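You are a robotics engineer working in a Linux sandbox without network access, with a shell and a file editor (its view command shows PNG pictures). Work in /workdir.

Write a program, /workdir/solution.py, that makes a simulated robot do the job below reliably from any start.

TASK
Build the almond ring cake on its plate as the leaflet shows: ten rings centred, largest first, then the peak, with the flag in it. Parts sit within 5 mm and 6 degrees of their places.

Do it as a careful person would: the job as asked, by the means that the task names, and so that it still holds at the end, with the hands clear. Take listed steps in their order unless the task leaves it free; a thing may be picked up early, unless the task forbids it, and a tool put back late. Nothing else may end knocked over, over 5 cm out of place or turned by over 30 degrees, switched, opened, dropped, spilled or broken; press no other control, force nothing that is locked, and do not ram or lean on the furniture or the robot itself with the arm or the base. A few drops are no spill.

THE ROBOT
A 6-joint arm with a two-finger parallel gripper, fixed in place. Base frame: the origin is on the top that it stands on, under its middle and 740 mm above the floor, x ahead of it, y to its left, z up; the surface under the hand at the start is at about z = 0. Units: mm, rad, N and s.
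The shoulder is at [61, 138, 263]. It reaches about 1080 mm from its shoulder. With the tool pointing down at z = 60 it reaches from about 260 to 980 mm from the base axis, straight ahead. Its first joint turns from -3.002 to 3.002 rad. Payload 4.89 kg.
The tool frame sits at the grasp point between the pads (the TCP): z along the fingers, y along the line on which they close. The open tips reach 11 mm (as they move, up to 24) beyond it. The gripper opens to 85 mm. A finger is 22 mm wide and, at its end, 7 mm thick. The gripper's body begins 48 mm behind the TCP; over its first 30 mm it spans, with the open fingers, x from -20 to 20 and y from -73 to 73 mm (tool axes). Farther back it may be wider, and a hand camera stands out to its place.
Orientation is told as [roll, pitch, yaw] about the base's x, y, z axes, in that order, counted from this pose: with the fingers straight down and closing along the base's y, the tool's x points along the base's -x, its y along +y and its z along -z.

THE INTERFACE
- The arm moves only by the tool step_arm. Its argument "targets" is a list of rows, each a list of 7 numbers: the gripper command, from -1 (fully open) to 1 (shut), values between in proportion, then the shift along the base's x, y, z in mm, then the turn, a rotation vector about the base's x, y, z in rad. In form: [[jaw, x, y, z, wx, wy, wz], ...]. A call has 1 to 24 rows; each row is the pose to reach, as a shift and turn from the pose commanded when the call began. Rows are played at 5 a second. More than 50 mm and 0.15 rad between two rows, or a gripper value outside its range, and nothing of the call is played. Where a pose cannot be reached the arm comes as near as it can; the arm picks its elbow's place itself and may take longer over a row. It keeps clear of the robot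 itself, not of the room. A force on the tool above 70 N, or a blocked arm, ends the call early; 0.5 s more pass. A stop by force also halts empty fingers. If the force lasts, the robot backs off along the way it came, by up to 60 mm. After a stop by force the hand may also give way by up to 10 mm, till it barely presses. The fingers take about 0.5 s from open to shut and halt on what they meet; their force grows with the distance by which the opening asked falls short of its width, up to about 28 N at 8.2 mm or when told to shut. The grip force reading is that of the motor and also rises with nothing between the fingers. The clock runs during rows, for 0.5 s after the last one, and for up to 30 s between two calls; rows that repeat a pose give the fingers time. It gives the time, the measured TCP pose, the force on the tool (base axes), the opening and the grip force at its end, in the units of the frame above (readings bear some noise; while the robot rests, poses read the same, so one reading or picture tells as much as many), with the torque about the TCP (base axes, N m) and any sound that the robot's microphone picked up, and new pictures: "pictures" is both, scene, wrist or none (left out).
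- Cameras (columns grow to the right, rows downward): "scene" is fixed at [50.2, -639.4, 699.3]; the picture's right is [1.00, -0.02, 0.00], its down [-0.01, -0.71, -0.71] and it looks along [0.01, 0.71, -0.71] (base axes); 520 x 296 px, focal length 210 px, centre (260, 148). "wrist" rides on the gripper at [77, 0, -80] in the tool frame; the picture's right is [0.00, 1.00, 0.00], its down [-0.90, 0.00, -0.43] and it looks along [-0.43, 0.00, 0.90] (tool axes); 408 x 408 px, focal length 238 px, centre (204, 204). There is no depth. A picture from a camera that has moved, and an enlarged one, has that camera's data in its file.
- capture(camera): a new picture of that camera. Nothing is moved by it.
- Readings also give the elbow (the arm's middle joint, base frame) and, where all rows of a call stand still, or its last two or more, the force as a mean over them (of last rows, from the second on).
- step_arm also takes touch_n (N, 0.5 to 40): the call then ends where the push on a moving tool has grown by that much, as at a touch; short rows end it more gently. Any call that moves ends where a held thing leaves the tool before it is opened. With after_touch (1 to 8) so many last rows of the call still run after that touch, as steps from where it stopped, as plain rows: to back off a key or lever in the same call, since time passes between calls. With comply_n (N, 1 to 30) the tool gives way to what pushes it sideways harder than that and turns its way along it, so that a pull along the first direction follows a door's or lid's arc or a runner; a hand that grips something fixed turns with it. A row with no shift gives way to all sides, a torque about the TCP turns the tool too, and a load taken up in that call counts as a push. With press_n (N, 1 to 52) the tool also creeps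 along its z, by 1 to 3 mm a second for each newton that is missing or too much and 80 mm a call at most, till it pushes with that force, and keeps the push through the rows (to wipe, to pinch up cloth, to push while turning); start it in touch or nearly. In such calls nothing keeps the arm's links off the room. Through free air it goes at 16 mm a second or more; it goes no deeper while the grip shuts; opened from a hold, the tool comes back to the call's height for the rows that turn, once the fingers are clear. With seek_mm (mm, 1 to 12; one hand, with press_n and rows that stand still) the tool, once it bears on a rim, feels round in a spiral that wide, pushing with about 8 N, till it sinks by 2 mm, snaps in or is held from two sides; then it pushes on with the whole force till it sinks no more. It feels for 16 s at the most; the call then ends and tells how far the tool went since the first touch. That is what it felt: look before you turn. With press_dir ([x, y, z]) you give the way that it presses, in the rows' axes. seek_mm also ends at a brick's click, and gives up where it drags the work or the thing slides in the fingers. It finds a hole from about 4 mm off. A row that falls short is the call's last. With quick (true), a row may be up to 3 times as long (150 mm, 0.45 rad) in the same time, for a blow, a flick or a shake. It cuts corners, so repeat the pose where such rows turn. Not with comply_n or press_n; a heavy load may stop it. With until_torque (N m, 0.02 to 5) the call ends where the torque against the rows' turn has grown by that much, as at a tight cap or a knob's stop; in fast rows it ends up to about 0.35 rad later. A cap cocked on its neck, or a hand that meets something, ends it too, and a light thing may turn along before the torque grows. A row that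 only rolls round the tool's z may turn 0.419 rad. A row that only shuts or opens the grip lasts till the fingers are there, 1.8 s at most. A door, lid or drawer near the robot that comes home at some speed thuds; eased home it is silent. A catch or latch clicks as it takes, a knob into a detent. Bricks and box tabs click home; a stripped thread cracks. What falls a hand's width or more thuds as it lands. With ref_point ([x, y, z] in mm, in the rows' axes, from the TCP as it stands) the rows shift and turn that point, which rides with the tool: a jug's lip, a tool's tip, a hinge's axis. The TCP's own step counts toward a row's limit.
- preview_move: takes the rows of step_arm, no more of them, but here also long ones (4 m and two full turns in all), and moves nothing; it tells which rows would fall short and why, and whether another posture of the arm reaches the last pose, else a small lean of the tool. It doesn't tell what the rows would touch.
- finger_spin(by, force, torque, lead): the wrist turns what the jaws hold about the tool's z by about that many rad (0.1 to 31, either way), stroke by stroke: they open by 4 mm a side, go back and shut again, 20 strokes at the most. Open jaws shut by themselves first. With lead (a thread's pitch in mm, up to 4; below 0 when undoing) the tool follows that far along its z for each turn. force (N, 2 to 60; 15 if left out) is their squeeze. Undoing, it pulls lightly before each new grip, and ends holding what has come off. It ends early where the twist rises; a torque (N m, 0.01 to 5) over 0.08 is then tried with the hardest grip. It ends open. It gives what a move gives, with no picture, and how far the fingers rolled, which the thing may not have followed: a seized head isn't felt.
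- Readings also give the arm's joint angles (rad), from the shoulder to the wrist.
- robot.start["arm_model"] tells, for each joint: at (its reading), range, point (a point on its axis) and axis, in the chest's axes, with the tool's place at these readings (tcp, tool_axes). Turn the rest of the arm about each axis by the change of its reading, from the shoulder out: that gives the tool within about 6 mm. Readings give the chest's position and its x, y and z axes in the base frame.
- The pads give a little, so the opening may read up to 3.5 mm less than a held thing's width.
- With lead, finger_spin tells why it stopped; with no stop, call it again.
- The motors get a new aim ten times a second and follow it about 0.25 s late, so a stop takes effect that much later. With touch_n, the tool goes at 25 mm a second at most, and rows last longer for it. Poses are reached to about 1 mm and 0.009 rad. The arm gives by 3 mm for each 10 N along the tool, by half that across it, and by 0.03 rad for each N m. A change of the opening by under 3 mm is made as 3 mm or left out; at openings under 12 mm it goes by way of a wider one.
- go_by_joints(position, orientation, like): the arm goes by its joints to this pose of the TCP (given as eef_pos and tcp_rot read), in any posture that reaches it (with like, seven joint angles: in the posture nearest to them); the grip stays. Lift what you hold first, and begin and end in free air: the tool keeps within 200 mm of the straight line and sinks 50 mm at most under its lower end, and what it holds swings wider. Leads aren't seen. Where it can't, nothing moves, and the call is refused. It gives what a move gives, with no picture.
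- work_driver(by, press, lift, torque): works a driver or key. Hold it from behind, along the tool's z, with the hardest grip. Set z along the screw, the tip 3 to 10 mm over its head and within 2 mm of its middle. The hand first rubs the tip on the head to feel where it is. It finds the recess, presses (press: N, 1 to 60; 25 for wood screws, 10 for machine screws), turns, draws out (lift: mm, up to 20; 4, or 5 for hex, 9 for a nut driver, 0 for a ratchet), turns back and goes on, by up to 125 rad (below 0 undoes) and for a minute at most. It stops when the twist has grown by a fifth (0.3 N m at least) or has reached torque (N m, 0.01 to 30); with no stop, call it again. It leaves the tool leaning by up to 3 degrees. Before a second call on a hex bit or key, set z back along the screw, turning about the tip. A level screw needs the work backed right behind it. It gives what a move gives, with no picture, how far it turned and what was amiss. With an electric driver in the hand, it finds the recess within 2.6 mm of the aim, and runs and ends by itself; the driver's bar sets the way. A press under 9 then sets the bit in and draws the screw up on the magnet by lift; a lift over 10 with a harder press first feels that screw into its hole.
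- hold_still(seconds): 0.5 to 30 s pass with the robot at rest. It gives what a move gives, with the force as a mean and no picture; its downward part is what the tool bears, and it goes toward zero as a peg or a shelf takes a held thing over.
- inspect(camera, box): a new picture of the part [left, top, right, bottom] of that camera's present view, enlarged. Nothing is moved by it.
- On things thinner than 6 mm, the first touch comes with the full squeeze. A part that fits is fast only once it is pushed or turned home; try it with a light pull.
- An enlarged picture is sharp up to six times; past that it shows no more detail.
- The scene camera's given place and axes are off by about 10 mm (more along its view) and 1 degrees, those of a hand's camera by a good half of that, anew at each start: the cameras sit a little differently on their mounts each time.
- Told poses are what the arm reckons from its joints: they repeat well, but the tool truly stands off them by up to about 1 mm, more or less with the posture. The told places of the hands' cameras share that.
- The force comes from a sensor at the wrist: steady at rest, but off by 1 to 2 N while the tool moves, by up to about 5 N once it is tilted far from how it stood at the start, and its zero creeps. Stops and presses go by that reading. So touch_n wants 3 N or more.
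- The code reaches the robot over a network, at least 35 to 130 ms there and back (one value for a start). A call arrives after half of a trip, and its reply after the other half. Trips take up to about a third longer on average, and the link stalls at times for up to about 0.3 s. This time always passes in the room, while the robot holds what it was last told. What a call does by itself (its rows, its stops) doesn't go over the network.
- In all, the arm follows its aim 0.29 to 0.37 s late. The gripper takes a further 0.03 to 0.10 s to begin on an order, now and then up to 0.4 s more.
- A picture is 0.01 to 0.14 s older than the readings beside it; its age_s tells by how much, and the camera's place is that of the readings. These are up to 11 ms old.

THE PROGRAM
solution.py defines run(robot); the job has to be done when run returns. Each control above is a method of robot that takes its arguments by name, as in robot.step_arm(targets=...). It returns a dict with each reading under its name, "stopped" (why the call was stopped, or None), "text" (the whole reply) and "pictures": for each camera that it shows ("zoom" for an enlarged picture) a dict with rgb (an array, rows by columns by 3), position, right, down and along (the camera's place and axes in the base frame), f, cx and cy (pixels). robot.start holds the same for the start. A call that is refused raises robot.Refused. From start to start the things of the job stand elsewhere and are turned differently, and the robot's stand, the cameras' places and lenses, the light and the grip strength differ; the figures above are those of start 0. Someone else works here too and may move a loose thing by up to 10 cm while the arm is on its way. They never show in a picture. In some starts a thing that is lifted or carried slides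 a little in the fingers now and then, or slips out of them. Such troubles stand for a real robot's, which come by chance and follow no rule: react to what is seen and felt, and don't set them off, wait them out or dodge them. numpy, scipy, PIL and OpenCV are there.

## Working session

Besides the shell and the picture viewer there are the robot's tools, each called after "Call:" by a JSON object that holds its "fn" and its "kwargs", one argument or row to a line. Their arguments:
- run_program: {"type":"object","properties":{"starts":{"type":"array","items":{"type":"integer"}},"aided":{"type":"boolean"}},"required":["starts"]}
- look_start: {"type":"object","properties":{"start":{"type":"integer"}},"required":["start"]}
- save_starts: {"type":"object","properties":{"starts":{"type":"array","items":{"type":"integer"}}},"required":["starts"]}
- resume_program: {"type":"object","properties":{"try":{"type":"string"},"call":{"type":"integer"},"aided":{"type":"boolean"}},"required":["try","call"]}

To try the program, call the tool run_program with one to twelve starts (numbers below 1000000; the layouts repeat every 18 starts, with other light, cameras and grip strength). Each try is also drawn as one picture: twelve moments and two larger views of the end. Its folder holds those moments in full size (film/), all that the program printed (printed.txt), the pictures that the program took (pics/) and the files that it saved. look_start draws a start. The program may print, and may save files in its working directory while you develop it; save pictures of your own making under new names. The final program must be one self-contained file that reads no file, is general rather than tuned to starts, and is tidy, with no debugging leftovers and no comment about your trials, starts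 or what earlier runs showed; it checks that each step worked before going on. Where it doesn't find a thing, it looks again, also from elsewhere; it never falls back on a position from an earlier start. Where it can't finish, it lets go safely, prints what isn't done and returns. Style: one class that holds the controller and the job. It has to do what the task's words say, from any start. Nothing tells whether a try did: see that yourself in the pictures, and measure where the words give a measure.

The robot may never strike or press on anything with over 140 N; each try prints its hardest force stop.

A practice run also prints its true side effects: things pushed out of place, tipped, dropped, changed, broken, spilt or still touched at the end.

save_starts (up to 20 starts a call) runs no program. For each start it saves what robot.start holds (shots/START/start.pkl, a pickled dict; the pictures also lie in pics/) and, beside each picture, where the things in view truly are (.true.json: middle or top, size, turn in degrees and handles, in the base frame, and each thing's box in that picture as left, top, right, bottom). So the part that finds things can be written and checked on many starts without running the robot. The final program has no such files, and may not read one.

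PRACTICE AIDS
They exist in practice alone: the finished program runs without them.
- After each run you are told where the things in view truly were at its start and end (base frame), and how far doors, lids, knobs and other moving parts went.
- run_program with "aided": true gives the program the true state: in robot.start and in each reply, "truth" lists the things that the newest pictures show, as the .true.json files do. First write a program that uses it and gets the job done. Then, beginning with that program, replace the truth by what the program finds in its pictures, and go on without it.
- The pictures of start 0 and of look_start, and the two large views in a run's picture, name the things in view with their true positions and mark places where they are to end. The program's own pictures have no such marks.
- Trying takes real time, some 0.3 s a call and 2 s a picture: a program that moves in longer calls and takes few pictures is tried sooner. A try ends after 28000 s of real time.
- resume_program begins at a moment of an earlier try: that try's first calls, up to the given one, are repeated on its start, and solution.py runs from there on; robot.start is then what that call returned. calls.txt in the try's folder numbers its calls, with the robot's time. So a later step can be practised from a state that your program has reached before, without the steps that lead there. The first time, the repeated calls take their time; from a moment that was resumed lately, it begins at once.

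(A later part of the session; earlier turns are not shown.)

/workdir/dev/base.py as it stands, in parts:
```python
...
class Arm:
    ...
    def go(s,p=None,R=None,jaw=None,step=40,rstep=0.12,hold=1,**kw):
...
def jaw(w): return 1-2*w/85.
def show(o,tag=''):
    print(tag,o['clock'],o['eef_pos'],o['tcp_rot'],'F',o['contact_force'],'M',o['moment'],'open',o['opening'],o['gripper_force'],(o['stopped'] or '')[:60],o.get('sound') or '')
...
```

```bash
cd /workdir; cat src/d_job.py; cat dev/log.py dev/mk.sh dev/ed.py dev/off.py
```

```text
    # ------------------------------------------------------------------ keeping track of things

    def seat(self, part):
        """The point where a part belongs."""
        if part is self.flag:
            return carry_over(self.peak.pose, (PEAK_HEIGHT + BEAD_HALF) * UP)
        return self.plate.pose[:3, 3] + part.seat * UP

    def seated(self, part, slack=1.0):
        off = part.pose[:3, 3] - self.seat(part)
        return (np.hypot(off[0], off[1]) < 2.5 * slack and abs(off[2]) < 2.5 * slack
                and tilt_of(part.pose) < 0.06 * slack)

    def on_plate(self, part):
        return np.linalg.norm((part.pose - self.plate.pose)[:2, 3]) < PLATE_RADIUS

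    def loose(self):
        return [part for part in self.parts[self.level:] if part is not self.held]

    def overview(self, swing):
        """Pictures of the whole work top, from high up."""
        return [self.look(self.arm.base * (1, 1, 0) + spin(heading + swing)[:3, 0] * distance, 560, yaw)
                for heading, distance, yaw in OVERVIEW]

    def take_stock(self, views, parts):
        """Notes where the views show the parts; each place goes to the part that fits it best."""
        finds = [(fit, part) for part in parts for fit in self.spot(part, views) if fit.share > LIKELY]
        taken = []
        for fit, part in sorted(finds, key=lambda find: -find[0].share):
            rivals = [other for other in taken if other is part or self.flag not in (part, other)
                      and np.linalg.norm((other.pose - fit.pose)[:3, 3]) < 12]
            if not rivals:
                part.pose = fit.pose
                taken.append(part)

    def survey(self):
        """Finds leaflet, plate and parts, and calibrates the camera on the plate."""
        self.rise(max(SAFE_HEIGHT - self.hand[2, 3], 1), 40)
        views = []
        for swing in (0.0, 0.35, -0.35):
            views += self.overview(swing)
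            leaflet, score = self.find_leaflet(views)
            self.leaflet = leaflet if score > 15 else None
            plates = self.spot(self.plate, views, [PLATE_TOP])
            if plates and plates[0].share > 0.2 and self.leaflet is not None:
                break
        if not plates:
            raise RuntimeError("the plate is not to be seen")
        self.plate.pose = pose((*plates[0].pose[:2, 3], PLATE_TOP))
        self.take_stock(views, self.parts)
        for turn in (0.0, 0.3, -0.3):
            middle = self.plate.pose[:3, 3]
            close = [self.look(middle, distance, yaw + turn, lean, side)
                     for distance, yaw, lean, side in CALIBRATION]
            close += [self.look(middle + (0, aside, 0), 280, turn) for aside in (-120, 120)]
            if self.calibrate(close) > SURE:
                break
        else:
            raise RuntimeError("the pictures of the plate do not agree")
        self.take_stock(views, self.parts)
        self.first_places = [part.pose[:3, 3].copy() for part in self.things()
                             if part.kind == "ring" and tilt_of(part.pose) < 0.1]

    def levels(self, part):
        """The heights on which a part may lie."""
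        return sorted({BOARD_TOP, PLATE_TOP, max(round(part.pose[2, 3]), 0)})

    def close_look(self, part, yaw):
        """Measures a part near its last known place; tells whether it is there."""
        target = carry_over(part.pose, 10 * UP)
        sides = (0.6, 0.0, -0.6) if self.on_plate(part) else (0.5, 0.0)
        views = [self.look(target, 150 + 1.5 * min(part.radius, 70), yaw, 0.0, side) for side in sides]
        found = self.fit(part, views, part.pose, 5.0, ANYHOW)
        if found.share < CERTAIN:
            found = max([found] + self.spot(part, views, self.levels(part)), key=lambda fit: fit.share)
        if found.share < SURE:
            return False
        moved = np.linalg.norm((found.pose - part.pose)[:3, 3]) > 25
        part.pose = found.pose
        if moved:
            return self.close_look(part, yaw)
        if not self.seated(part):
            self.check_neighbours(part, views)
        return True

    def check_neighbours(self, part, views):
        """Brings up to date the places of the loose parts round a part."""
        missing = []
        for other in self.loose():
            showing = [] if other is part or other.pose is None else self.showing(views, other.pose)
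            if showing:
                found = self.fit(other, showing, other.pose, 6.0, ANYHOW if len(showing) > 1 else LEVEL)
                if found.share > SURE:
                    other.pose = found.pose
                elif found.seen > 60:
                    missing.append(other)
        self.take_stock(views, missing)
        if part is self.flag:
            self.find_holder(views)

    def locate(self, part):
        """Finds a part: where it was, else round that place, else anywhere on the work top."""
        for attempt, yaw in enumerate((0.0, 1.2, -1.2, 0.0, 0.6)):
            if attempt == 1 and part.pose is not None:
                views = [self.look(part.pose[:3, 3], 400, yaw, 0.0, side) for side in (0.4, -0.4)]
                fits = self.spot(part, views, self.levels(part))
                if fits and fits[0].share > LIKELY:
                    part.pose = fits[0].pose
            elif attempt > 1 or part.pose is None:
                self.take_stock(self.overview(0.3 * yaw), self.loose())
            if part.pose is not None and self.close_look(part, yaw):
                return
        raise LookupError(f"the {part.name} is not to be found")

    def lying_on(self, part):
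        """Loose parts that rest on this one."""
        body = carry_over(part.pose, part.body[:, :3])
        above = []
        for other in self.loose():
            if other is not part and other.pose is not None:
                touching = part_distance(other, body) < part.body[:, 3] + 3
                if touching.any() and part_distance(other, body + 10 * UP).min() < part.body[:, 3].max() - 5:
                    above.append(other)
        return above

    # ------------------------------------------------------------------ taking a part

    def round_grips(self, part):
        """Large rings are taken by the wall, small ones and the peak across."""
        if part.radius >= 40:
            hole = np.sqrt((part.radius - RING_WALL) ** 2 - (FINGER_WIDTH / 2) ** 2)
            width, play = part.radius - hole, 14
            offsets = (part.radius - width / 2, width / 2 - part.radius)
        else:
            width, play, offsets = 2 * part.radius, 18, (0,)
        for yaw, offset, tilt in itertools.product(np.radians(range(0, 360, 15)), offsets, TILTS):
            frame = part.pose @ spin(yaw) @ pose((0, offset, 8))
            for depth in (5.5, 3.0):
                yield Record(hand=pinch(frame, tilt, width, depth), width=width,
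                             opening=min(width + play, FULLY_OPEN), cost=3 * abs(tilt) + 5.5 - depth)

    def flag_grips(self, flag):
        """The flag is taken by its bead: across the pole if it lies, beside the cloth if it stands."""
        lying = tilt_of(flag.pose) > 0.7
        along = flag.pose[:3, 2 if lying else 0]
        width = 2 * BEAD_RADIUS
        for turn, skew, tilt, play in itertools.product((0, np.pi), (0, 0.15, -0.15), TILTS, (14, 8)):
            frame = pose(flag.pose[:3, 3]) @ spin(np.arctan2(along[1], along[0]) + turn + skew)
            yield Record(hand=pinch(frame, tilt, width, 4.8), width=width, opening=width + play,
                         cost=3 * abs(tilt) + 6 * abs(skew) + 0.1 * (14 - play))

    def choose_grip(self, part):
        """The grip with the most room for fingers and arm, and from which the part can be seated."""
        grips = list(self.flag_grips(part) if part is self.flag else self.round_grips(part))
        hands = np.array([grip.hand for grip in grips])
        wide = max(grip.opening for grip in grips)
        arm_room = np.minimum(self.clearance(hands, wide, at_work=True),
                              self.clearance(pose(HOVER * UP) @ hands, wide, at_work=True))
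        twists = self.posture(hands).angles[:, 3]
        floor = min((carry_over(part.pose, part.body[:, :3])[:, 2] - part.body[:, 3]).min(), BOARD_TOP)
        choices = []
        for grip, room, twist in zip(grips, arm_room, twists):
            if room < 4:
                continue
            fingers = finger_balls(grip.opening)
            centres = carry_over(grip.hand, fingers[:, :3])
            way = centres + np.array([0, 8, 16, 26])[:, None, None] * UP
            gap = (self.distance_from_things(way, but=part) - fingers[:, 3]).min()
            if gap > -1 and (centres[:, 2] - fingers[:, 3]).min() > floor:
                choices.append((grip.cost + 0.15 * abs(twist) + 3 * max(1 - gap / 10, 0) ** 2
                                + 2 * max(1 - room / 45, 0) ** 2, grip))
        choices = [grip for _, grip in sorted(choices, key=lambda choice: choice[0])]
        if not choices:
            raise RuntimeError(f"there is no room to grip the {part.name}")
        if part is self.flag and self.level == len(self.parts) - 1:
            for grip in choices[:12]:
                if self.setting(pose(self.seat(part)), np.linalg.inv(grip.hand) @ part.pose) is not None:
                    return grip
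        return choices[0]

    def pick(self, part):
        grip = self.choose_grip(part)
        grip.hold = np.linalg.inv(grip.hand) @ part.pose
        self.opening = grip.opening
        self.travel(pose(HOVER * UP) @ grip.hand)
        found = self.fit(part, [self.snap()], part.pose, 6.0, LEVEL)
        if found.seen > 40 and (found.share < LIKELY or np.linalg.norm((found.pose - part.pose)[:3, 3]) > 3):
            raise RuntimeError(f"the {part.name} has moved")
        if self.lower(grip.hand, 4.0, 6.0) > 2.0:
            tips = carry_over(self.hand, grid([0], (-1, 1), [0]) * (self.opening / 2 + 3.5)
                              + tip_reach(self.opening) * UP)
            self.snags = np.vstack([self.snags, balls(tips, 2.0)])
            raise RuntimeError(f"something is in the way of the fingers at the {part.name}")
        self.squeeze(part, grip.width)
        if not self.holding() or self.reading["opening"] > grip.width + 4:
            self.set_opening(grip.opening)
            raise RuntimeError(f"the fingers missed the {part.name}")
        self.held, self.hold = part, grip.hold
        slip = local(self.hand, grip.hand[:3, 3])
        self.hold[:3, 3] += slip * (1, 0, 1)
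        self.rise(LIFT)

    def squeeze(self, part, width):
        """Closes the fingers: firmly on the wooden flag, gently on a baked part."""
        short = 6.0 if part is self.flag else 2.3 if width < 25 else 3.4
        for attempt in range(4):
            self.set_opening(width - short)
            force = self.reading["gripper_force"]
            if part is self.flag or GENTLE[0] <= force <= GENTLE[1] or attempt == 3:
                return
            short += np.clip((np.mean(GENTLE) - force) / 2.6, -2.0, 1.5)
            self.set_opening(self.reading["opening"] + 4)

    def lower(self, goal, step, touch):
        """Goes down to a pose by feel; tells how far above it the tool has stopped."""
        for _ in range(3):
            before = self.hand[2, 3]
            if not self.move(goal, step, touch) or before - self.hand[2, 3] < 1.5:
                break
            if self.hand[2, 3] - goal[2, 3] < 3:
                break
        return self.hand[2, 3] - goal[2, 3]

    # ------------------------------------------------------------------ setting a part down

    def measure_hold(self):
        """Looks how the part sits in the fingers; tells whether it has slid."""
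        part, view = self.held, self.snap()
        start = view.hand @ self.hold
        doubt = PINCHED_FLAG if part is self.flag else PINCHED_CAKE
        found = self.fit(part, [view], start, 3.0, doubt)
        if found.share < CERTAIN:
            pinch_point = pose((tip_reach(view.opening) - 5) * UP)
            starts = [view.hand @ pinch_point @ pose((x, 0, z), (0, turn, 0)) @ np.linalg.inv(pinch_point) @ self.hold
                      for x, z, turn in itertools.product((-5, 0, 5), (0, 5), (-0.2, 0, 0.2))]
            found = max([found] + [self.fit(part, [view], each, 5.0, doubt) for each in starts],
                        key=lambda fit: fit.share)
        slide = np.linalg.norm(carry_over(found.pose, part.body[:, :3]) - carry_over(start, part.body[:, :3]), axis=1)
        if found.share < SURE or slide.max() < (0.7 if part is self.flag else 2.0):
            return False
        self.hold = np.linalg.inv(view.hand) @ found.pose
        return True

    def setting(self, target, hold):
        """The best tool pose that sets a part, held so, on target, turned anyhow about the upright."""
        hands = np.array([pose(target[:3, 3]) @ spin(yaw) @ pose(-target[:3, 3]) @ target @ np.linalg.inv(hold)
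                          for yaw in np.radians(range(0, 360, 10))])
        back = hands @ pose((0, 0, -HOVER))
        room = np.min([self.clearance(each, at_work=True) for each in (hands, back, pose(HOVER * UP) @ hands)], 0)
        angles = self.posture(hands).angles
        cost = (0.15 * abs(angles - self.posture(self.hand[None]).angles).sum(1) + 0.15 * abs(angles[:, 3])
                + abs(angles[:, 2]) + 4 * np.maximum(1 - room / 70, 0) ** 2)
        return hands[np.where(room > 8, cost, np.inf).argmin()] if room.max() > 8 else None

    def bring(self, target, height):
        """Carries the held part to height over a target; gives the tool pose that sets it there."""
        for _ in range(4):
            goal = self.setting(target, self.hold)
            if goal is None:
                raise RuntimeError(f"the {self.held.name} cannot be set down as it is held")
            self.travel(pose(height * UP) @ goal)
            target = goal @ self.hold
            if not self.measure_hold():
                break
        return target @ np.linalg.inv(self.hold)

    def release(self):
        part = self.held
        part.pose, self.held = self.hand @ self.hold, None
        self.set_opening(self.reading["opening"] + 12)
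        if part is self.flag:
            self.move(self.hand @ pose((0, 0, -HOVER)), 8.0)
        else:
            self.rise(HOVER)

    def put_on_cake(self):
        part = self.held
        seat = self.seat(part)
        here = (self.hand @ self.hold)[:3, 3]
        away = (here - seat) * (1, 1, 0)
        beside = PLATE_RADIUS + part.radius + 12
        if np.linalg.norm(away) > beside + 30:
            self.travel(pose(unit(away) * beside - away) @ self.hand)
        self.measure_hold()
        pin = -PIN_END - BEAD_HALF if part is self.flag else 0.0
        goal = self.bring(pose(seat), pin + 14)
        self.lower(pose(-2 * UP) @ goal, 1.5, 3.0)
        if part is self.flag and self.hand[2, 3] - goal[2, 3] > pin - 8:
            self.rise(12)
            raise RuntimeError("the flag's pin missed the hole")
        self.release()

    def free_place(self, part):
        """A spot on the work top with room for a part; by choice one where a ring has lain."""
        places = np.array([(a + b) / 2 for a, b in itertools.combinations_with_replacement(self.first_places, 2)])
        between = np.array([a is not b for a, b in itertools.combinations_with_replacement(self.first_places, 2)])
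        room = self.distance_from_things(places + 8 * UP) - part.radius
        for other in self.things():
            room = np.minimum(room, np.linalg.norm((places - other.pose[:3, 3])[:, :2], axis=1)
                              - other.radius - part.radius)
        reach = np.linalg.norm((places - self.arm.base)[:, :2], axis=1)
        way = np.linalg.norm(places - self.hand[:3, 3], axis=1)
        return places[np.argmax(np.minimum(room, 40) - 20 * between - way / 30 - abs(reach - 600) / 15)]

    def put_aside(self):
        part = self.held
        place, attitude = self.free_place(part), np.eye(4)
        if part is self.flag:
            self.measure_hold()
            now = self.hand @ self.hold
            attitude = righted(now @ spin(0, 0, -np.pi / 2 * np.sign(now[2, 1] or 1))) @ spin(
                0, 0, np.pi / 2 * np.sign(now[2, 1] or 1))
            attitude[:3, 3] = BEAD_RADIUS * UP
        goal = self.bring(pose(place) @ attitude, 20)
        self.lower(pose(-10 * UP) @ goal, 1.5, 3.0)
        self.release()

    # ------------------------------------------------------------------ the job

    def advance(self):
        """Looks at the next part, and counts it if it is in its place, else takes it there."""
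        part = self.parts[self.level]
        if self.held is None:
            self.opening = FULLY_OPEN
            self.locate(part)
            if self.seated(part):
                self.level += 1
                return
            self.pick(next(iter(self.lying_on(part)), part))
        if self.held is part and self.setting(pose(self.seat(part)), self.hold) is not None:
            self.put_on_cake()
        else:
            self.put_aside()

    def build(self):
        self.survey()
        for _ in range(40):
            if self.level == len(self.parts):
                break
            try:
                self.advance()
            except RuntimeError as trouble:
                print(f"Trying again: {trouble}.")
                self.rise(LIFT)
        self.rise(100)


def run(robot):
    CakeBuilder(robot).build()


# ---------------------------------------------------------------- development logging
import pickle, time, traceback
np.set_printoptions(precision=1, suppress=True, linewidth=200)


class Logged(CakeBuilder):
    count = 0
    truth = None

    def say(self, *a):
        print(f"[{self.reading['clock']:.0f}s p{self.count} c{self.robot.calls}]", *a)

    def snap(self):
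        o = self.robot.capture(camera="wrist")
        self.truth = o.get("truth")
        pic = o["pictures"]["wrist"]
        self.count += 1
        state = dict(pic=pic, reading={k: v for k, v in self.reading.items() if k not in ("pictures",)}, truth=self.truth,
                     mount=self.mount, leaflet=self.leaflet, level=self.level, hold=self.hold, opening=self.opening,
                     held=None if self.held is None else self.held.name, snags=self.snags,
                     poses=[p.pose for p in [self.plate] + self.parts])
        pickle.dump(state, open(f"v{self.count:03d}.pkl", "wb"))
        return self.make_view(pic)

    def true_of(self, part):
        for t in self.truth or []:
            if "size" not in t:
                continue
            if (part.kind == "ring" and t["name"] == "almond ring" and abs(t["size"][0] + 1 - 2 * part.radius) < 3
                    or part.kind != "ring" and t["name"].endswith(part.kind)):
                return t

    def vs(self, part, frame):
        if frame is None:
            return "none"
        mid = {"ring": (0, 0, 8), "peak": (0, 0, 12.5), "flag": (14.35, 0, 6.75), "plate": (0, 0, -15)}[part.kind]
        c = carry_over(frame, mid)
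        t = self.true_of(part)
        s = f"{c} t{np.degrees(tilt_of(frame)):.1f}"
        if t:
            s += f" err{c - t['centre']} T{t['tilt']}"
        return s

    def fit(self, part, views, *a):
        self.last_fit = super().fit(part, views, *a)
        self.fits.append(self.last_fit)
        return self.last_fit

    fits = []

    def best(self, part):
        f = max(self.fits, key=lambda f: f.share)
        return f"n{len(self.fits)} share {f.share:.2f}/{f.seen} {self.vs(part, f.pose)}"

    def survey(self):
        t = time.process_time()
        super().survey()
        self.say("survey", f"{time.process_time() - t:.0f}s", "mount", self.mount[:3, 3], cv2.Rodrigues(self.mount[:3, :3])[0].ravel() * 1000,
                 "plate", self.vs(self.plate, self.plate.pose), "leaflet", None if self.leaflet is None else carry_over(self.leaflet, [0, 100, 0]),
                 "missing", [p.name for p in self.parts if p.pose is None])

    def close_look(self, part, yaw):
        self.fits = []
        self.noted = False
        ok = super().close_look(part, yaw)
        if not self.noted:
            self.note(part)
        if not ok:
            self.say("  close look FAILED", part.name)
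        return ok

    def note(self, part):
        self.noted = True
        self.say("look", part.name, self.best(part), "seat-off", part.pose[:3, 3] - self.seat(part) if self.on_plate(part) else "")

    def check_neighbours(self, part, views):
        self.note(part)
        super().check_neighbours(part, views)

    def choose_grip(self, part):
        g = super().choose_grip(part)
        self.say("  grip", part.name, f"cost {g.cost:.1f}", "angles", self.posture(g.hand[None]).angles[0] * 57.3, f"room {self.clearance([g.hand], g.opening, True)[0]:.0f}")
        return g

    def measure_hold(self):
        self.fits = []
        r = super().measure_hold()
        self.say("  hold", "SLID" if r else "same", self.best(self.held), "| believed", self.vs(self.held, self.hand @ self.hold).split(" t")[-1], "F", self.reading["gripper_force"])
        return r

    def lower(self, goal, step, touch):
        r = super().lower(goal, step, touch)
        self.say("  lower", f"left {r:.1f}", "F", self.reading["contact_force"], (self.reading["stopped"] or "")[:40])
        return r

    def squeeze(self, part, width):
        c = self.robot.calls
        super().squeeze(part, width)
        self.say("  squeeze", f"w{width:.1f} asked {self.opening:.1f}", self.reading["opening"], self.reading["gripper_force"], "calls", self.robot.calls - c)

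    def lose(self):
        self.say("  LOST", self.held.name, self.reading["eef_pos"], self.reading["stopped"], self.reading.get("sound"), self.reading["opening"])
        super().lose()


class Counting:
    def __init__(self, robot):
        self._r, self.calls = robot, 0

    def __getattr__(self, name):
        value = getattr(self._r, name)
        if name in ("step_arm", "capture", "inspect", "hold_still", "go_by_joints", "preview_move"):
            def call(**kw):
                self.calls += 1
                return value(**kw)
            return call
        return value


def run(robot):
    b = Logged(Counting(robot))
    try:
        b.build()
    except Exception:
        traceback.print_exc(file=__import__("sys").stdout)
    b.say("END level", b.level, f"cpu {time.process_time():.0f}")
#!/bin/bash
cd /workdir
cat src/a_head.py > solution.py; printf '\n\n' >> solution.py; cat src/b_arm.py >> solution.py; printf '\n' >> solution.py; cat src/c_eye.py src/d_job.py >> solution.py
[ "$1" = final ] || cat dev/log.py >> solution.py
python -c "import ast;ast.parse(open('solution.py').read())"
A,B,C,D,L='/workdir/src/a_head.py','/workdir/src/b_arm.py','/workdir/src/c_eye.py','/workdir/src/d_job.py','/workdir/dev/log.py'
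def sub(path, old, new):
    s=open(path).read()
    assert s.count(old)==1, (path, s.count(old), old)
    open(path,'w').write(s.replace(old,new))
def method(path, name, new):
    """replace a whole method"""
    import re
    s=open(path).read()
    i=s.index(f'    def {name}(')
    m=re.search(r'\n(    def |    @|    # ---|\ndef |\nclass )',s[i+5:])
    j=i+5+m.start()+1 if m else len(s)
    open(path,'w').write(s[:i]+(new.strip('\n')+'\n'+('\n' if m else '') if new else '')+s[j:])
import sys,pickle,json,time,numpy as np,cv2,glob,os
exec(open('/workdir/src/a_head.py').read()+open('/workdir/src/b_arm.py').read()+open('/workdir/src/c_eye.py').read()+open('/workdir/src/d_job.py').read())
np.set_printoptions(precision=1,suppress=True,linewidth=180)
def rundir(r): return glob.glob(f'/workdir/runs/{int(r):03d}_*')[0]
def builder(s=0):
    return CakeBuilder(Record(start=pickle.load(open(f'/workdir/shots/{s%18}/start.pkl','rb'))))
def load(r,n,b=None):
    """view n of run r; sets b to the state at that picture"""
    st=pickle.load(open(f'{rundir(r)}/v{n:03d}.pkl','rb'))
    b=b or builder()
    b.reading=st['reading']; b.mount=st['mount']; b.leaflet=st['leaflet']; b.level=st['level']; b.hold=st['hold']; b.opening=st['opening']; b.snags=st['snags']
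    for p,T in zip([b.plate]+b.parts,st['poses']): p.pose=T
    b.held=next((p for p in b.parts if p.name==st['held']),None)
    v=b.make_view(st['pic']); v.rgb=st['pic']['rgb']; v.truth=st['truth']; v.n=n
    return b,v
def true_of(v,part):
    for t in v.truth or []:
        if 'size' in t and (part.kind=='ring' and t['name']=='almond ring' and abs(t['size'][0]+1-2*part.radius)<3 or part.kind!='ring' and t['name'].endswith(part.kind)): return t
def draw(b,v,items,sc=2):
    im=cv2.resize(v.rgb,None,fx=sc,fy=sc,interpolation=cv2.INTER_CUBIC)
    for part,T in items:
        if T is None: continue
        X,N,ch=outline(part,local(T,b.camera(v)[:3,3]))
        for u in (b.project(v,carry_over(T,X))+.5)*sc:
            if abs(u).max()<5000: cv2.circle(im,(int(u[0]),int(u[1])),1,(0,0,255),-1)
        e=b.edges(v,part,T,2.); ok=abs(b.misses(e,T))<0.45+0.6*e.pixel
        for u,k in zip((b.project(v,e.places)+.5)*sc,ok): cv2.circle(im,(int(u[0]),int(u[1])),1,(0,255,0) if k else (255,0,255),-1)
    cv2.putText(im,str(v.n),(3,14),0,0.5,(255,0,0),2)
    return im
def sheet(ims,cols=3,out='/workdir/dev/m.png'):
    ims=list(ims)
    while len(ims)%cols: ims.append(ims[0]*0)
    cv2.imwrite(out,np.vstack([np.hstack(ims[i:i+cols]) for i in range(0,len(ims),cols)])[...,::-1])
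```

```bash
cd /workdir; ls runs; sed -n 1,60p runs/009_start0/printed.txt | cut -c1-220; sed -n 150,180p runs/009_start0/calls.txt | cut -c1-250
```

```text
002_start1
003_start0
004_start0
005_start0
006_start0
007_start0
008_start0
009_start0
009_start1
009_start10
[67s p15 c31] survey 15s mount [-2.7  3.9  2. ] [ 0.1  0.9 -7.1] plate [649.  -72.9  14.8] t0.0 err[-1.   0.1 -0.2] T0 leaflet [420.1 233.3   0. ] missing []
[82s p17 c35] look 140 mm ring n1 share 0.86/384 [ 407.1 -376.9   16.2] t0.4 err[-0.9  0.1  0.2] T0 seat-off 
[82s p17 c35]   grip 140 mm ring cost 0.0 angles [-69.9   0.2   0.4  -6.3] room 48
[88s p18 c38]   lower left -0.2 F [0.0, -0.1, 0.8] 
[89s p18 c39]   squeeze w18.2 asked 15.9 18.7 6.8 calls 1
[94s p19 c42]   hold same n1 share 0.88/67 [ 538.1 -212.2   47.2] t0.3 err[-0.9 -0.2 -0.8] T0 | believed 0.5 err[-0.7  0.2  0.9] T0 F 7.1
[96s p20 c44]   hold same n1 share 0.89/70 [648.8 -72.6  49.8] t0.7 err[-0.2 -0.6 -1.2] T1 | believed 0.2 err[ 0.1 -0.4  0.1] T1 F 6.5
[100s p20 c45]   lower left 2.5 F [0.5, -0.3, 0.7] stopped in row 12: the force on the tool
[114s p23 c53] look 140 mm ring n1 share 0.93/576 [648.2 -73.   38.6] t0.4 err[-0.8 -0.   0.6] T0 seat-off [-0.8 -0.1  0.8]
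[124s p25 c57] look 130 mm ring n1 share 0.83/384 [940.6 151.9  16.6] t0.2 err[-1.4 -0.1  0.6] T0 seat-off 
[124s p25 c57]   grip 130 mm ring cost 0.0 angles [ 1.4 -0.1  0.1 85.1] room 21
[130s p26 c60]   lower left -0.3 F [0.3, -0.3, 0.7] 
[139s p26 c67]   squeeze w18.3 asked 15.4 17.6 5.0 calls 7
[144s p27 c70]   hold SLID n1 share 0.89/65 [784.9  34.1  45.5] t0.7 err[-1.1  0.1  0.5] T2 | believed 0.6 err[-0.2 -0.2  0.6] T2 F 4.7
[148s p28 c72]   hold same n1 share 0.98/43 [649.3 -73.8  66.9] t1.0 err[-0.7  0.2 -0.1] T2 | believed 0.1 err[-0.5  0.2  0.8] T2 F 4.6
[151s p28 c73]   lower left 1.0 F [-0.1, -0.3, 0.4] stopped in row 12: the force on the tool
[165s p31 c81] look 130 mm ring n1 share 0.94/435 [647.7 -72.8  53.8] t0.3 err[-0.3  0.2 -0.2] T0 seat-off [-1.3  0.1  0. ]
[176s p33 c86] look 120 mm ring n5 share 0.81/384 [ 239.6 -251.9   16.8] t0.5 err[-0.4  0.1  0.8] T0 seat-off 
[176s p33 c86]   grip 120 mm ring cost 0.0 angles [-70.4   0.4   0.3   6.2] room 48
[182s p34 c89]   lower left -0.4 F [-0.3, -0.2, 0.6] 
[184s p34 c90]   squeeze w18.4 asked 16.1 17.6 4.8 calls 1
[189s p35 c93]   hold SLID n1 share 0.88/98 [ 495.9 -140.    46.3] t0.8 err[-1.1 -0.   0.3] T1 | believed 0.9 err[-0.7  0.5  0.3] T1 F 4.9
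[193s p36 c95]   hold same n1 share 1.00/46 [648.5 -72.7  83.6] t0.6 err[-1.5  0.3 -0.4] T1 | believed 0.3 err[-1.1  0.3  0.2] T1 F 4.4
[196s p36 c96]   lower left 1.9 F [-0.1, 0.0, 0.1] stopped in row 12: the force on the tool
[210s p39 c104] look 120 mm ring n1 share 0.89/412 [648.9 -73.2  70.1] t0.5 err[-1.1 -0.2  0.1] T0 seat-off [-0.2 -0.3  0.3]
[219s p41 c108] look 110 mm ring n1 share 0.83/384 [ 554.2 -283.6   16.4] t0.6 err[-0.8  0.4  0.4] T0 seat-off 
[219s p41 c108]   grip 110 mm ring cost 0.0 angles [-39.1   0.1   0.6  -3.1] room 30
[225s p42 c111]   lower left -0.0 F [-0.4, 0.1, 0.5] 
[226s p42 c112]   squeeze w18.6 asked 16.3 18.7 6.6 calls 1
[230s p43 c115]   hold same n1 share 0.92/110 [ 580.7 -220.1   47.5] t0.4 err[-0.3 -0.1 -0.5] T0 | believed 0.8 err[ 0.7 -0.7  0.2] T0 F 5.8
[233s p44 c117]   hold same n1 share 0.96/57 [648.2 -72.4  98.4] t0.5 err[-0.8 -0.4 -0.6] T1 | believed 0.1 err[ 0.4 -0.5  0.4] T1 F 5.9
[236s p44 c118]   lower left 2.9 F [-0.9, 0.5, 1.4] stopped in row 11: the force on the tool
[251s p47 c126] look 110 mm ring n1 share 0.93/342 [647.8 -73.3  86.3] t0.2 err[-1.2 -0.3  0.3] T0 seat-off [-1.2 -0.4  0.5]
[258s p49 c130] look 100 mm ring n10 share 0.80/384 [820.6  17.   17.3] t0.7 err[-1.4 -0.   1.3] T0 seat-off 
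[258s p49 c130]   grip 100 mm ring cost 0.0 angles [-6.1 -0.2  0.7 14. ] room 38
[264s p50 c133]   lower left -0.2 F [-0.4, 0.2, 1.0] 
[266s p50 c134]   squeeze w18.9 asked 16.6 18.7 6.5 calls 1
[269s p51 c137]   hold same n1 share 0.94/113 [787.6  -0.6  47.1] t0.6 err[-0.4  0.4  0.1] T0 | believed 0.6 err[-0.4  0.3  1.4] T0 F 6.3
[272s p52 c139]   hold SLID n1 share 0.98/53 [649.3 -73.  114.9] t0.8 err[-0.7  0.  -0.1] T1 | believed 0.8 err[-0.5  0.   0.2] T1 F 6.3
[274s p53 c141]   hold same n1 share 1.00/52 [649.5 -72.7 115. ] t0.3 err[-0.5  0.3 -1. ] T0 | believed 0.3 err[-0.4  0.4 -0.4] T0 F 6.1
[277s p53 c142]   lower left 1.9 F [0.0, 0.0, 1.8] stopped in row 12: the force on the tool
[291s p56 c150] look 100 mm ring n1 share 0.94/287 [648.4 -72.5 102.5] t0.2 err[-0.6  0.5  0.5] T0 seat-off [-0.6  0.4  0.7]
[298s p58 c154] look 90 mm ring n9 share 0.79/384 [809.9 314.2  17.3] t1.0 err[-1.1 -0.8  1.3] T0 seat-off 
[298s p58 c154]   grip 90 mm ring cost 0.0 angles [15.5 -0.6  0.8  1.7] room 48
[303s p59 c157]   lower left -0.2 F [0.2, -0.3, 1.6] 
[305s p59 c158]   squeeze w19.3 asked 17.0 18.7 5.4 calls 1
[310s p60 c161]   hold same n1 share 0.83/102 [706.7  67.8  48.9] t0.8 err[-0.3 -0.2 -0.1] T0 | believed 0.8 err[-0.1 -0.4  1.6] T0 F 4.9
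[313s p61 c163]   hold SLID n1 share 0.96/48 [649.1 -73.1 129.1] t0.3 err[-0.9 -0.1  0.1] T1 | believed 0.3 err[-0.6 -0.2  0. ] T1 F 5.4
[315s p62 c165]   hold same n1 share 0.96/47 [649.2 -73.2 131.4] t0.6 err[ 0.2 -0.2 -0.6] T0 | believed 0.4 err[ 0.2 -0.2 -0.3] T0 F 4.9
[320s p62 c167]   lower left -2.6 F [-0.3, 0.4, 0.1] 
[333s p65 c175] look 90 mm ring n1 share 0.98/233 [651.6 -70.8 102.8] t0.2 err[-1.4  0.2  0.8] T0 seat-off [  2.6   2.1 -15. ]
[333s p65 c175]   grip 90 mm ring cost 0.0 angles [-17.3  -0.2   0.  -42.7] room 48
[341s p66 c178]   lower left -0.6 F [-0.4, -0.1, 0.9] 
[342s p66 c179]   squeeze w19.3 asked 17.0 19.3 4.2 calls 1
[344s p67 c181]   hold same n1 share 0.93/45 [651.  -71.2 134.2] t0.4 err[-1.  -0.2  0.2] T0 | believed 0.3 err[-0.5  0.   1.2] T0 F 4.6
[347s p68 c183]   hold same n1 share 0.94/47 [648.3 -72.2 130.2] t0.4 err[-0.7 -0.2  0.2] T1 | believed 0.3 err[-0.3 -0.3  1.3] T1 F 4.5
[350s p68 c184]   lower left 0.2 F [0.4, 0.7, 0.3] 
[364s p71 c192] look 90 mm ring n1 share 1.00/201 [648.8 -72.1 102.5] t0.4 err[-1.2 -0.1  0.5] T0 seat-off [ -0.2   0.8 -15.3]
[364s p71 c192]   grip 90 mm ring cost 0.0 angles [-16.7   0.3   0.3  -1. ] room 48
[371s p72 c195]   lower left -0.0 F [0.3, 0.3, 0.7] 
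150 291.4 s capture
151 294.7 s step_arm
152 294.8 s capture
153 297.8 s step_arm
154 297.9 s capture
155 300.0 s step_arm
156 300.1 s capture
157 303.3 s step_arm
158 304.6 s step_arm
159 306.4 s step_arm
160 309.5 s step_arm
161 309.6 s capture
162 313.1 s step_arm
163 313.2 s capture
164 315.0 s step_arm
165 315.1 s capture
166 318.2 s step_arm
167 319.9 s step_arm
168 321.2 s step_arm
169 322.9 s step_arm
170 326.4 s step_arm
171 326.5 s capture
172 330.1 s step_arm
173 330.1 s capture
174 333.3 s step_arm
175 333.4 s capture
176 337.7 s step_arm
177 337.8 s capture
178 341.0 s step_arm
179 342.3 s step_arm
180 344.0 s step_arm
```

```bash
cd /workdir; cat dev/base.py; ls runs/009_start0 | head -20; ls runs/009_start0/film; grep -n "lower\|LOST\|Trying" runs/009_start1/printed.txt | cut -c1-200 | head -40; cat dev/lay.py
```

```text
import numpy as np, cv2, pickle
from scipy.spatial.transform import Rotation as Rot
R0=np.diag([-1.,1.,-1.])
def rpy(r): return Rot.from_euler('xyz',r).as_matrix()@R0
def down(yaw,pitch=0.): return Rot.from_euler('z',yaw).as_matrix()@Rot.from_euler('y',pitch).as_matrix()@R0
class Arm:
    def __init__(s,robot):
        s.r=robot; s.last=robot.start; s.p=np.array(robot.start['eef_pos'],float); s.R=rpy(robot.start['tcp_rot']); s.jaw=-1.; s.n=0
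    def go(s,p=None,R=None,jaw=None,step=40,rstep=0.12,hold=1,**kw):
        p=s.p if p is None else np.array(p,float); R=s.R if R is None else R
        if jaw is not None: s.jaw=jaw
        while True:
            d=p-s.p; w=Rot.from_matrix(R@s.R.T).as_rotvec()
            n=int(max(1,np.ceil(np.linalg.norm(d)/step),np.ceil(np.linalg.norm(w)/rstep)))
            m=min(n,24-hold)
            rows=[[s.jaw,*(d*(i+1)/n),*(w*(i+1)/n)] for i in range(m)]
            rows+= [rows[-1]]*hold
            o=s.r.step_arm(targets=[[float(v) for v in r] for r in rows],**kw); s.last=o
            if o['stopped']:
                s.p=np.array(o['eef_pos'],float); s.R=rpy(o['tcp_rot']); return o
            s.p=s.p+d*m/n; s.R=Rot.from_rotvec(w*m/n).as_matrix()@s.R
            if m==n: return o
    def snap(s,name,cam='wrist',box=None):
        o=s.r.capture(camera=cam) if box is None else s.r.inspect(camera=cam,box=[int(b) for b in box])
        pic=o['pictures'][cam if box is None else 'zoom']
        pickle.dump({'pic':pic,'o':{k:v for k,v in o.items() if k!='pictures'},'p':s.p,'R':s.R},open(f'{name}.pkl','wb'))
        cv2.imwrite(f'{name}.png',pic['rgb'][:,:,::-1])
        return pic
def proj(pic,X):
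    d=np.asarray(X,float)-pic['position']
    z=d@pic['along']
    return np.stack([pic['cx']+pic['f']*(d@pic['right'])/z,pic['cy']+pic['f']*(d@pic['down'])/z],-1)
def jaw(w): return 1-2*w/85.
def show(o,tag=''):
    print(tag,o['clock'],o['eef_pos'],o['tcp_rot'],'F',o['contact_force'],'M',o['moment'],'open',o['opening'],o['gripper_force'],(o['stopped'] or '')[:60],o.get('sound') or '')
def tru(robot,size,cam='wrist'):
    o=robot.capture(camera=cam)
    t=[t for t in o['truth'] if t.get('size',[0])[0]==size]
    print('   truth',[(x['centre'],x['yaw'],x['tilt'],x['foot_top_z']) for x in t])
    return np.array(t[0]['centre']) if t else None
CAM=np.array([77.,0,-80]); ALONG=np.array([-0.4292,0,0.9032])
def view(a,target,dist,yaw,pitch=0.,roll=0.,tilt=0.,**kw):
    R=Rot.from_euler('z',yaw).as_matrix()@Rot.from_euler('y',pitch).as_matrix()@Rot.from_euler('x',roll).as_matrix()@R0
    d=Rot.from_euler('y',-tilt).apply(ALONG)
    p=np.asarray(target,float)-R@(CAM+d*dist)
    return a.go(p,R,**kw)
def zoom(a,name,X,half):
    pic=a.snap(name); u=proj(pic,X); return a.snap(name+'z',box=[u[0]-half,u[1]-half,u[0]+half,u[1]+half])
calls.txt
film
film.png
pics
printed.txt
solution.py
v001.pkl
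v002.pkl
v003.pkl
v004.pkl
v005.pkl
v006.pkl
v007.pkl
v008.pkl
v009.pkl
v010.pkl
v011.pkl
v012.pkl
v013.pkl
v014.pkl
00_0s.png
01_48s.png
02_96s.png
03_144s.png
04_203s.png
05_288s.png
06_400s.png
07_553s.png
08_760s.png
09_893s.png
10_1047s.png
11_1218s.png
4:[88s p18 c38]   lower left 0.1 F [0.3, 0.7, 0.7] 
8:[101s p20 c45]   lower left 2.9 F [-0.4, 0.1, 0.6] stopped in row 12: the force on the tool
12:[128s p26 c60]   lower left -0.1 F [-0.7, 0.2, 0.4] 
17:[144s p29 c71]   LOST 130 mm ring [633.9, 22.8, 83.3] stopped in row 7: the held thing left the tool; the commanded pose is now the measured one None 17.3
18:Trying again: the 130 mm ring slipped out of the fingers.
22:Trying again: the 120 mm ring has moved.
30:[268s p56 c131]   lower left 0.1 F [-0.5, 0.1, 0.3] 
34:[284s p58 c140]   lower left 1.8 F [0.2, 0.4, 0.7] stopped in row 12: the force on the tool
38:[313s p64 c155]   lower left -0.2 F [0.1, -0.2, 0.8] 
42:[325s p66 c162]   lower left 2.1 F [-0.5, -0.1, 1.3] stopped in row 12: the force on the tool
46:[352s p72 c177]   lower left -0.6 F [0.2, 0.4, 0.8] 
50:[370s p74 c188]   lower left 1.1 F [-0.4, 0.4, -0.4] stopped in row 12: the force on the tool
53:[391s p78 c199]   lower left 0.7 F [-0.7, -1.2, 2.7] 
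57:[399s p80 c205]   lower left 0.1 F [-0.7, 0.5, 0.0] 
60:[421s p84 c216]   lower left 0.6 F [-0.6, -0.2, 0.8] 
64:[430s p86 c222]   lower left -0.4 F [-0.9, 0.3, 0.0] 
67:Trying again: the 100 mm ring has moved.
70:Trying again: the 100 mm ring has moved.
73:[486s p98 c251]   lower left -0.3 F [-0.7, 0.3, 0.8] 
77:[494s p100 c257]   lower left 0.3 F [-0.7, 0.2, 0.2] 
80:Trying again: the 100 mm ring has moved.
83:Trying again: the 100 mm ring has moved.
86:[549s p112 c286]   lower left -0.2 F [-0.9, 0.5, 0.8] 
90:[558s p114 c292]   lower left -0.1 F [-0.5, 0.0, -0.3] 
93:Trying again: the 100 mm ring has moved.
96:Trying again: the 100 mm ring has moved.
99:Trying again: the 100 mm ring has moved.
102:Trying again: the 100 mm ring has moved.
105:Trying again: the 100 mm ring has moved.
108:Trying again: the 100 mm ring has moved.
111:Trying again: the 100 mm ring has moved.
114:[698s p146 c366]   lower left -0.5 F [-0.7, 0.1, 0.8] 
118:[706s p148 c372]   lower left 0.8 F [-0.1, -0.3, 0.5] 
121:Trying again: the 100 mm ring has moved.
124:[744s p156 c392]   lower left -0.8 F [-0.8, 0.1, 0.9] 
128:[752s p158 c398]   lower left 0.4 F [-0.9, -0.1, -0.1] 
131:Trying again: the 100 mm ring has moved.
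134:Trying again: the 100 mm ring has moved.
137:Trying again: the 100 mm ring has moved.
140:[825s p174 c436]   lower left -0.4 F [-0.5, 0.2, 1.1] 
import json,glob
def layout(s):
    T={}
    for f in glob.glob(f'/workdir/shots/{s}/pics/*.true.json'):
        for t in json.load(open(f))['things']:
            T[(t['name'].split()[-1],int(t.get('size',[0])[0]))]=t
    return T
```

```bash
cd /workdir; cp solution.py dev/keep_solution.py; cat dev/base.py > solution.py; cat >> solution.py <<'E'
def tr(robot,tag):
    o=robot.capture(camera='wrist')
    print(tag,[(t['size'][0],t['centre'],t['tilt']) for t in o['truth'] if t['name']=='almond ring' and t['size'][0]>85 and t['size'][0]<112])
    cv2.imwrite(f'{tag}.png',o['pictures']['wrist']['rgb'][:,:,::-1])
def run(robot):
    a=Arm(robot); a.jaw=jaw(17.0)
    show(robot.start); tr(robot,'s0')
    p=a.p.copy()
    for i,dz in enumerate((6,9,11,13,15,16)):
        o=a.go(p-[0,0,dz],step=1.5,touch_n=3.0); show(o,f'down{dz}'); tr(robot,f'd{i}')
    o=a.go(jaw=jaw(30)); show(o,'open'); tr(robot,'o')
    o=a.go(a.p+[0,0,40],step=10); show(o,'up'); tr(robot,'u')
E
```

```text
(no output)
```

Call:
{"fn": "resume_program", "kwargs": {
  "try": "009_start0",
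  "call": 165,
  "aided": true
}}

```text
start 0: the program ran to its end; ended at 328 s after 17 calls; force stops 0; side effects: none; picture: runs/010_start0/film.png
truly, at the start (base frame, mm): footed cake plate middle [650.0, -73.0, 15.0], turned 145.0 degrees; almond ring middle [408.0, -377.0, 16.0], turned -41.0 degrees; almond ring middle [942.0, 152.0, 16.0], turned 44.0 degrees; almond ring middle [240.0, -252.0, 16.0], turned 47.0 degrees; almond ring middle [555.0, -284.0, 16.0], turned -117.0 degrees; almond ring middle [822.0, 17.0, 16.0], turned 44.0 degrees; almond ring middle [811.0, 315.0, 16.0], turned 44.0 degrees; almond ring middle [774.0, 172.0, 16.0], turned 44.0 degrees; almond ring middle [398.0, -192.0, 16.0], turned -77.0 degrees; almond ring middle [329.0, -86.0, 16.0], turned -51.0 degrees; almond ring middle [725.0, 81.0, 16.0], turned 44.0 degrees; almond peak middle [841.0, 221.0, 21.0], turned -151.0 degrees; cake flag middle [677.0, 128.0, 12.0], turned -127.0 degrees; ring cake leaflet middle [414.0, 235.0, 133.0], turned 37.0 degrees; right cooling board middle [816.0, 164.0, 14.0], turned 44.0 degrees
truly, at the end (base frame, mm): footed cake plate middle [650.0, -73.0, 15.0], turned 145.0 degrees; almond ring middle [649.0, -73.0, 38.0], turned -20.0 degrees; almond ring middle [648.0, -73.0, 54.0], turned -32.0 degrees; almond ring middle [650.0, -73.0, 70.0], turned 92.0 degrees; almond ring middle [647.0, -77.0, 86.0], turned -94.0 degrees; almond ring middle [698.0, 5.0, 44.0], turned -92.0 degrees; almond ring middle [649.0, -72.0, 102.0], turned 28.0 degrees; almond ring middle [774.0, 172.0, 16.0], turned 44.0 degrees; almond ring middle [398.0, -192.0, 16.0], turned -77.0 degrees; almond ring middle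 [329.0, -86.0, 16.0], turned -51.0 degrees; almond ring middle [725.0, 81.0, 16.0], turned 44.0 degrees; almond peak middle [841.0, 221.0, 21.0], turned -151.0 degrees; cake flag middle [677.0, 128.0, 12.0], turned -127.0 degrees; right cooling board middle [816.0, 164.0, 14.0], turned 44.0 degrees; left cooling board middle [414.0, -237.0, 4.0], turned 45.0 degrees; ring cake leaflet middle [418.0, 236.0, 133.0], turned 37.0 degrees
 315.1 [649.6, -37.8, 151.9] [0.002, -0.007, -0.004] F [-0.5, 0.7, -0.6] M [-0.09, -0.06, 0.0] open 18.7 4.8  
s0 [(109.0, [649.0, -73.0, 86.0], 0), (99.0, [649.0, -73.0, 102.0], 0), (89.0, [649.0, -73.0, 132.0], 0)]
down6 316.9 [649.6, -38.0, 145.9] [0.002, -0.007, -0.004] F [-0.7, 0.4, 0.5] M [-0.05, -0.09, 0.02] open 18.7 5.1  
d0 [(109.0, [649.0, -73.0, 86.0], 0), (99.0, [649.0, -73.0, 102.0], 0), (89.0, [650.0, -73.0, 126.0], 0)]
down9 318.4 [649.7, -38.0, 143.9] [0.002, -0.007, -0.004] F [-0.6, 0.1, 0.5] M [0.01, -0.08, 0.01] open 18.7 5.6  
d1 [(109.0, [649.0, -73.0, 86.0], 0), (99.0, [649.0, -73.0, 102.0], 0), (89.0, [650.0, -73.0, 124.0], 0)]
down11 319.8 [649.7, -37.6, 141.4] [0.002, -0.007, -0.004] F [0.0, -0.3, 0.5] M [0.07, 0.01, 0.03] open 18.7 4.8  
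d2 [(109.0, [649.0, -73.0, 86.0], 0), (99.0, [649.0, -73.0, 102.0], 0), (89.0, [650.0, -73.0, 122.0], 0)]
down13 321.2 [649.6, -37.8, 139.1] [0.002, -0.007, -0.004] F [-0.5, 0.2, 0.4] M [-0.01, -0.07, 0.02] open 18.7 4.7  
d3 [(109.0, [649.0, -73.0, 86.0], 0), (99.0, [649.0, -73.0, 102.0], 0), (89.0, [649.0, -73.0, 119.0], 0)]
down15 322.7 [649.6, -38.0, 137.9] [0.002, -0.007, -0.004] F [-0.6, 0.4, 1.2] M [-0.05, -0.07, 0.02] open 18.7 4.8 stopped in row 3: the force on the tool changed by as much a 
d4 [(109.0, [649.0, -73.0, 86.0], 0), (99.0, [649.0, -73.0, 102.0], 0), (89.0, [649.0, -73.0, 118.0], 0)]
down16 324.1 [649.4, -37.9, 135.7] [0.002, -0.007, -0.004] F [-0.5, 0.4, -0.3] M [-0.03, -0.06, 0.01] open 19.3 5.3  
d5 [(109.0, [647.0, -77.0, 86.0], 0), (99.0, [698.0, 5.0, 44.0], 54), (89.0, [650.0, -73.0, 120.0], 2)]
open 325.6 [649.4, -37.9, 135.7] [0.002, -0.007, -0.004] F [-0.3, 0.7, 0.4] M [-0.1, -0.04, 0.02] open 29.5 0.1  
o [(109.0, [647.0, -77.0, 86.0], 0), (99.0, [698.0, 5.0, 44.0], 54), (89.0, [649.0, -72.0, 102.0], 0)]
up 327.4 [649.7, -37.8, 176.1] [0.002, -0.007, -0.004] F [0.1, 0.4, -0.5] M [-0.07, 0.02, 0.01] open 29.5 0.1  
u [(109.0, [647.0, -77.0, 86.0], 0), (99.0, [698.0, 5.0, 44.0], 54), (89.0, [649.0, -72.0, 102.0], 0)]
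```

```bash
cd /workdir; cat dev/base.py > solution.py; cat >> solution.py <<'E'
def tr(robot,tag):
    o=robot.capture(camera='wrist')
    print('   ',tag,[(t['size'][0],t['centre'],t['tilt'],t['foot_top_z']) for t in o['truth'] if t['name']=='almond ring' and t['size'][0]>85 and t['size'][0]<112])
    cv2.imwrite(f'{tag}.png',o['pictures']['wrist']['rgb'][:,:,::-1])
def run(robot):
    a=Arm(robot); a.jaw=jaw(17.0)
    p=a.p.copy()
    for i,dz in enumerate((12,13,13.5,14,14.5,15,15.5,16,16.5,17,18)):
        o=a.go(p-[0,0,dz],step=2,hold=4); show(o,f'down{dz}'); tr(robot,f'd{i}')
E
```

```text
(no output)
```

Call:
{"fn": "resume_program", "kwargs": {
  "try": "009_start0",
  "call": 165,
  "aided": true
}}

```text
start 0: the program ran to its end; ended at 336 s after 22 calls; force stops 0; side effects: tower ring5 is still touched; picture: runs/011_start0/film.png
truly, at the start (base frame, mm): footed cake plate middle [650.0, -73.0, 15.0], turned 145.0 degrees; almond ring middle [408.0, -377.0, 16.0], turned -41.0 degrees; almond ring middle [942.0, 152.0, 16.0], turned 44.0 degrees; almond ring middle [240.0, -252.0, 16.0], turned 47.0 degrees; almond ring middle [555.0, -284.0, 16.0], turned -117.0 degrees; almond ring middle [822.0, 17.0, 16.0], turned 44.0 degrees; almond ring middle [811.0, 315.0, 16.0], turned 44.0 degrees; almond ring middle [774.0, 172.0, 16.0], turned 44.0 degrees; almond ring middle [398.0, -192.0, 16.0], turned -77.0 degrees; almond ring middle [329.0, -86.0, 16.0], turned -51.0 degrees; almond ring middle [725.0, 81.0, 16.0], turned 44.0 degrees; almond peak middle [841.0, 221.0, 21.0], turned -151.0 degrees; cake flag middle [677.0, 128.0, 12.0], turned -127.0 degrees; ring cake leaflet middle [414.0, 235.0, 133.0],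 turned 37.0 degrees; right cooling board middle [816.0, 164.0, 14.0], turned 44.0 degrees
truly, at the end (base frame, mm): footed cake plate middle [650.0, -73.0, 15.0], turned 145.0 degrees; almond ring middle [649.0, -73.0, 38.0], turned -20.0 degrees; almond ring middle [648.0, -73.0, 54.0], turned -32.0 degrees; almond ring middle [650.0, -73.0, 70.0], turned 92.0 degrees; almond ring middle [649.0, -73.0, 86.0], turned -92.0 degrees; almond ring middle [677.0, -5.0, 100.0], turned -75.0 degrees; almond ring middle [650.0, -73.0, 119.0], turned 28.0 degrees; almond ring middle [774.0, 172.0, 16.0], turned 44.0 degrees; almond ring middle [398.0, -192.0, 16.0], turned -77.0 degrees; almond ring middle [329.0, -86.0, 16.0], turned -51.0 degrees; almond ring middle [725.0, 81.0, 16.0], turned 44.0 degrees; almond peak middle [841.0, 221.0, 21.0], turned -151.0 degrees; cake flag middle [677.0, 128.0, 12.0], turned -127.0 degrees; right cooling board middle [816.0, 164.0, 14.0], turned 44.0 degrees; left cooling board middle [414.0, -237.0, 4.0], turned 45.0 degrees; ring cake leaflet middle [418.0, 236.0, 133.0], turned 37.0 degrees
4.0, 110.0]), (89.0, [650.0, -73.0, 119.0], 0, [111.0, 128.0])]
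down13.5 321.5 [649.8, -38.0, 139.2] [0.002, -0.007, -0.004] F [-0.3, -0.1, 0.7] M [0.02, -0.03, 0.02] open 18.7 4.8  
    d2 [(109.0, [649.0, -73.0, 86.0], 0, [78.0, 94.0]), (99.0, [649.0, -73.0, 102.0], 0, [94.0, 110.0]), (89.0, [650.0, -73.0, 119.0], 0, [111.0, 128.0])]
down14 323.3 [649.7, -37.8, 138.0] [0.002, -0.007, -0.004] F [0.0, 0.4, 0.6] M [-0.05, 0.01, 0.02] open 18.7 4.9  
    d3 [(109.0, [649.0, -73.0, 86.0], 0, [78.0, 94.0]), (99.0, [649.0, -73.0, 102.0], 0, [94.0, 110.0]), (89.0, [650.0, -73.0, 118.0], 0, [110.0, 127.0])]
down14.5 325.1 [649.7, -37.8, 138.0] [0.002, -0.007, -0.004] F [-0.1, 0.5, 0.4] M [-0.04, 0.0, 0.02] open 18.7 5.0  
    d4 [(109.0, [649.0, -73.0, 86.0], 0, [78.0, 94.0]), (99.0, [649.0, -73.0, 102.0], 0, [94.0, 110.0]), (89.0, [650.0, -73.0, 118.0], 0, [110.0, 127.0])]
down15 326.9 [649.8, -37.8, 137.6] [0.002, -0.007, -0.004] F [-0.9, 0.4, 2.2] M [-0.01, -0.05, 0.03] open 18.7 5.3  
    d5 [(109.0, [649.0, -73.0, 86.0], 0, [78.0, 94.0]), (99.0, [649.0, -72.0, 102.0], 0, [94.0, 110.0]), (89.0, [650.0, -73.0, 118.0], 0, [110.0, 126.0])]
down15.5 328.8 [649.9, -37.8, 137.3] [0.002, -0.007, -0.004] F [0.0, 0.4, 1.0] M [-0.02, -0.02, 0.02] open 19.3 5.2  
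    d6 [(109.0, [649.0, -73.0, 86.0], 0, [78.0, 94.0]), (99.0, [676.0, -6.0, 98.0], 9, [79.0, 116.0]), (89.0, [650.0, -73.0, 121.0], 2, [112.0, 131.0])]
down16 330.6 [649.6, -37.9, 136.2] [0.002, -0.007, -0.004] F [0.1, 0.1, 1.4] M [-0.04, 0.0, 0.01] open 19.3 5.5  
    d7 [(109.0, [649.0, -73.0, 86.0], 0, [78.0, 94.0]), (99.0, [676.0, -6.0, 98.0], 8, [80.0, 115.0]), (89.0, [650.0, -73.0, 120.0], 2, [111.0, 130.0])]
down16.5 332.4 [649.6, -37.8, 136.2] [0.002, -0.007, -0.004] F [0.2, 0.3, 1.4] M [-0.05, 0.02, 0.02] open 19.3 5.4  
    d8 [(109.0, [649.0, -73.0, 86.0], 0, [78.0, 94.0]), (99.0, [676.0, -5.0, 98.0], 8, [81.0, 115.0]), (89.0, [650.0, -73.0, 120.0], 2, [111.0, 130.0])]
down17 334.2 [649.7, -37.9, 135.5] [0.002, -0.007, -0.004] F [-0.2, 0.0, 2.2] M [-0.04, -0.03, 0.01] open 19.3 5.0  
    d9 [(109.0, [649.0, -73.0, 86.0], 0, [78.0, 94.0]), (99.0, [677.0, -5.0, 99.0], 5, [84.0, 113.0]), (89.0, [650.0, -73.0, 120.0], 2, [110.0, 129.0])]
down18 336.1 [649.9, -38.1, 135.0] [0.0, -0.007, -0.004] F [-0.3, 0.1, 2.0] M [-0.08, -0.06, 0.02] open 19.3 5.1  
    d10 [(109.0, [649.0, -73.0, 86.0], 0, [78.0, 94.0]), (99.0, [677.0, -5.0, 100.0], 3, [88.0, 112.0]), (89.0, [650.0, -73.0, 119.0], 1, [110.0, 128.0])]
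```

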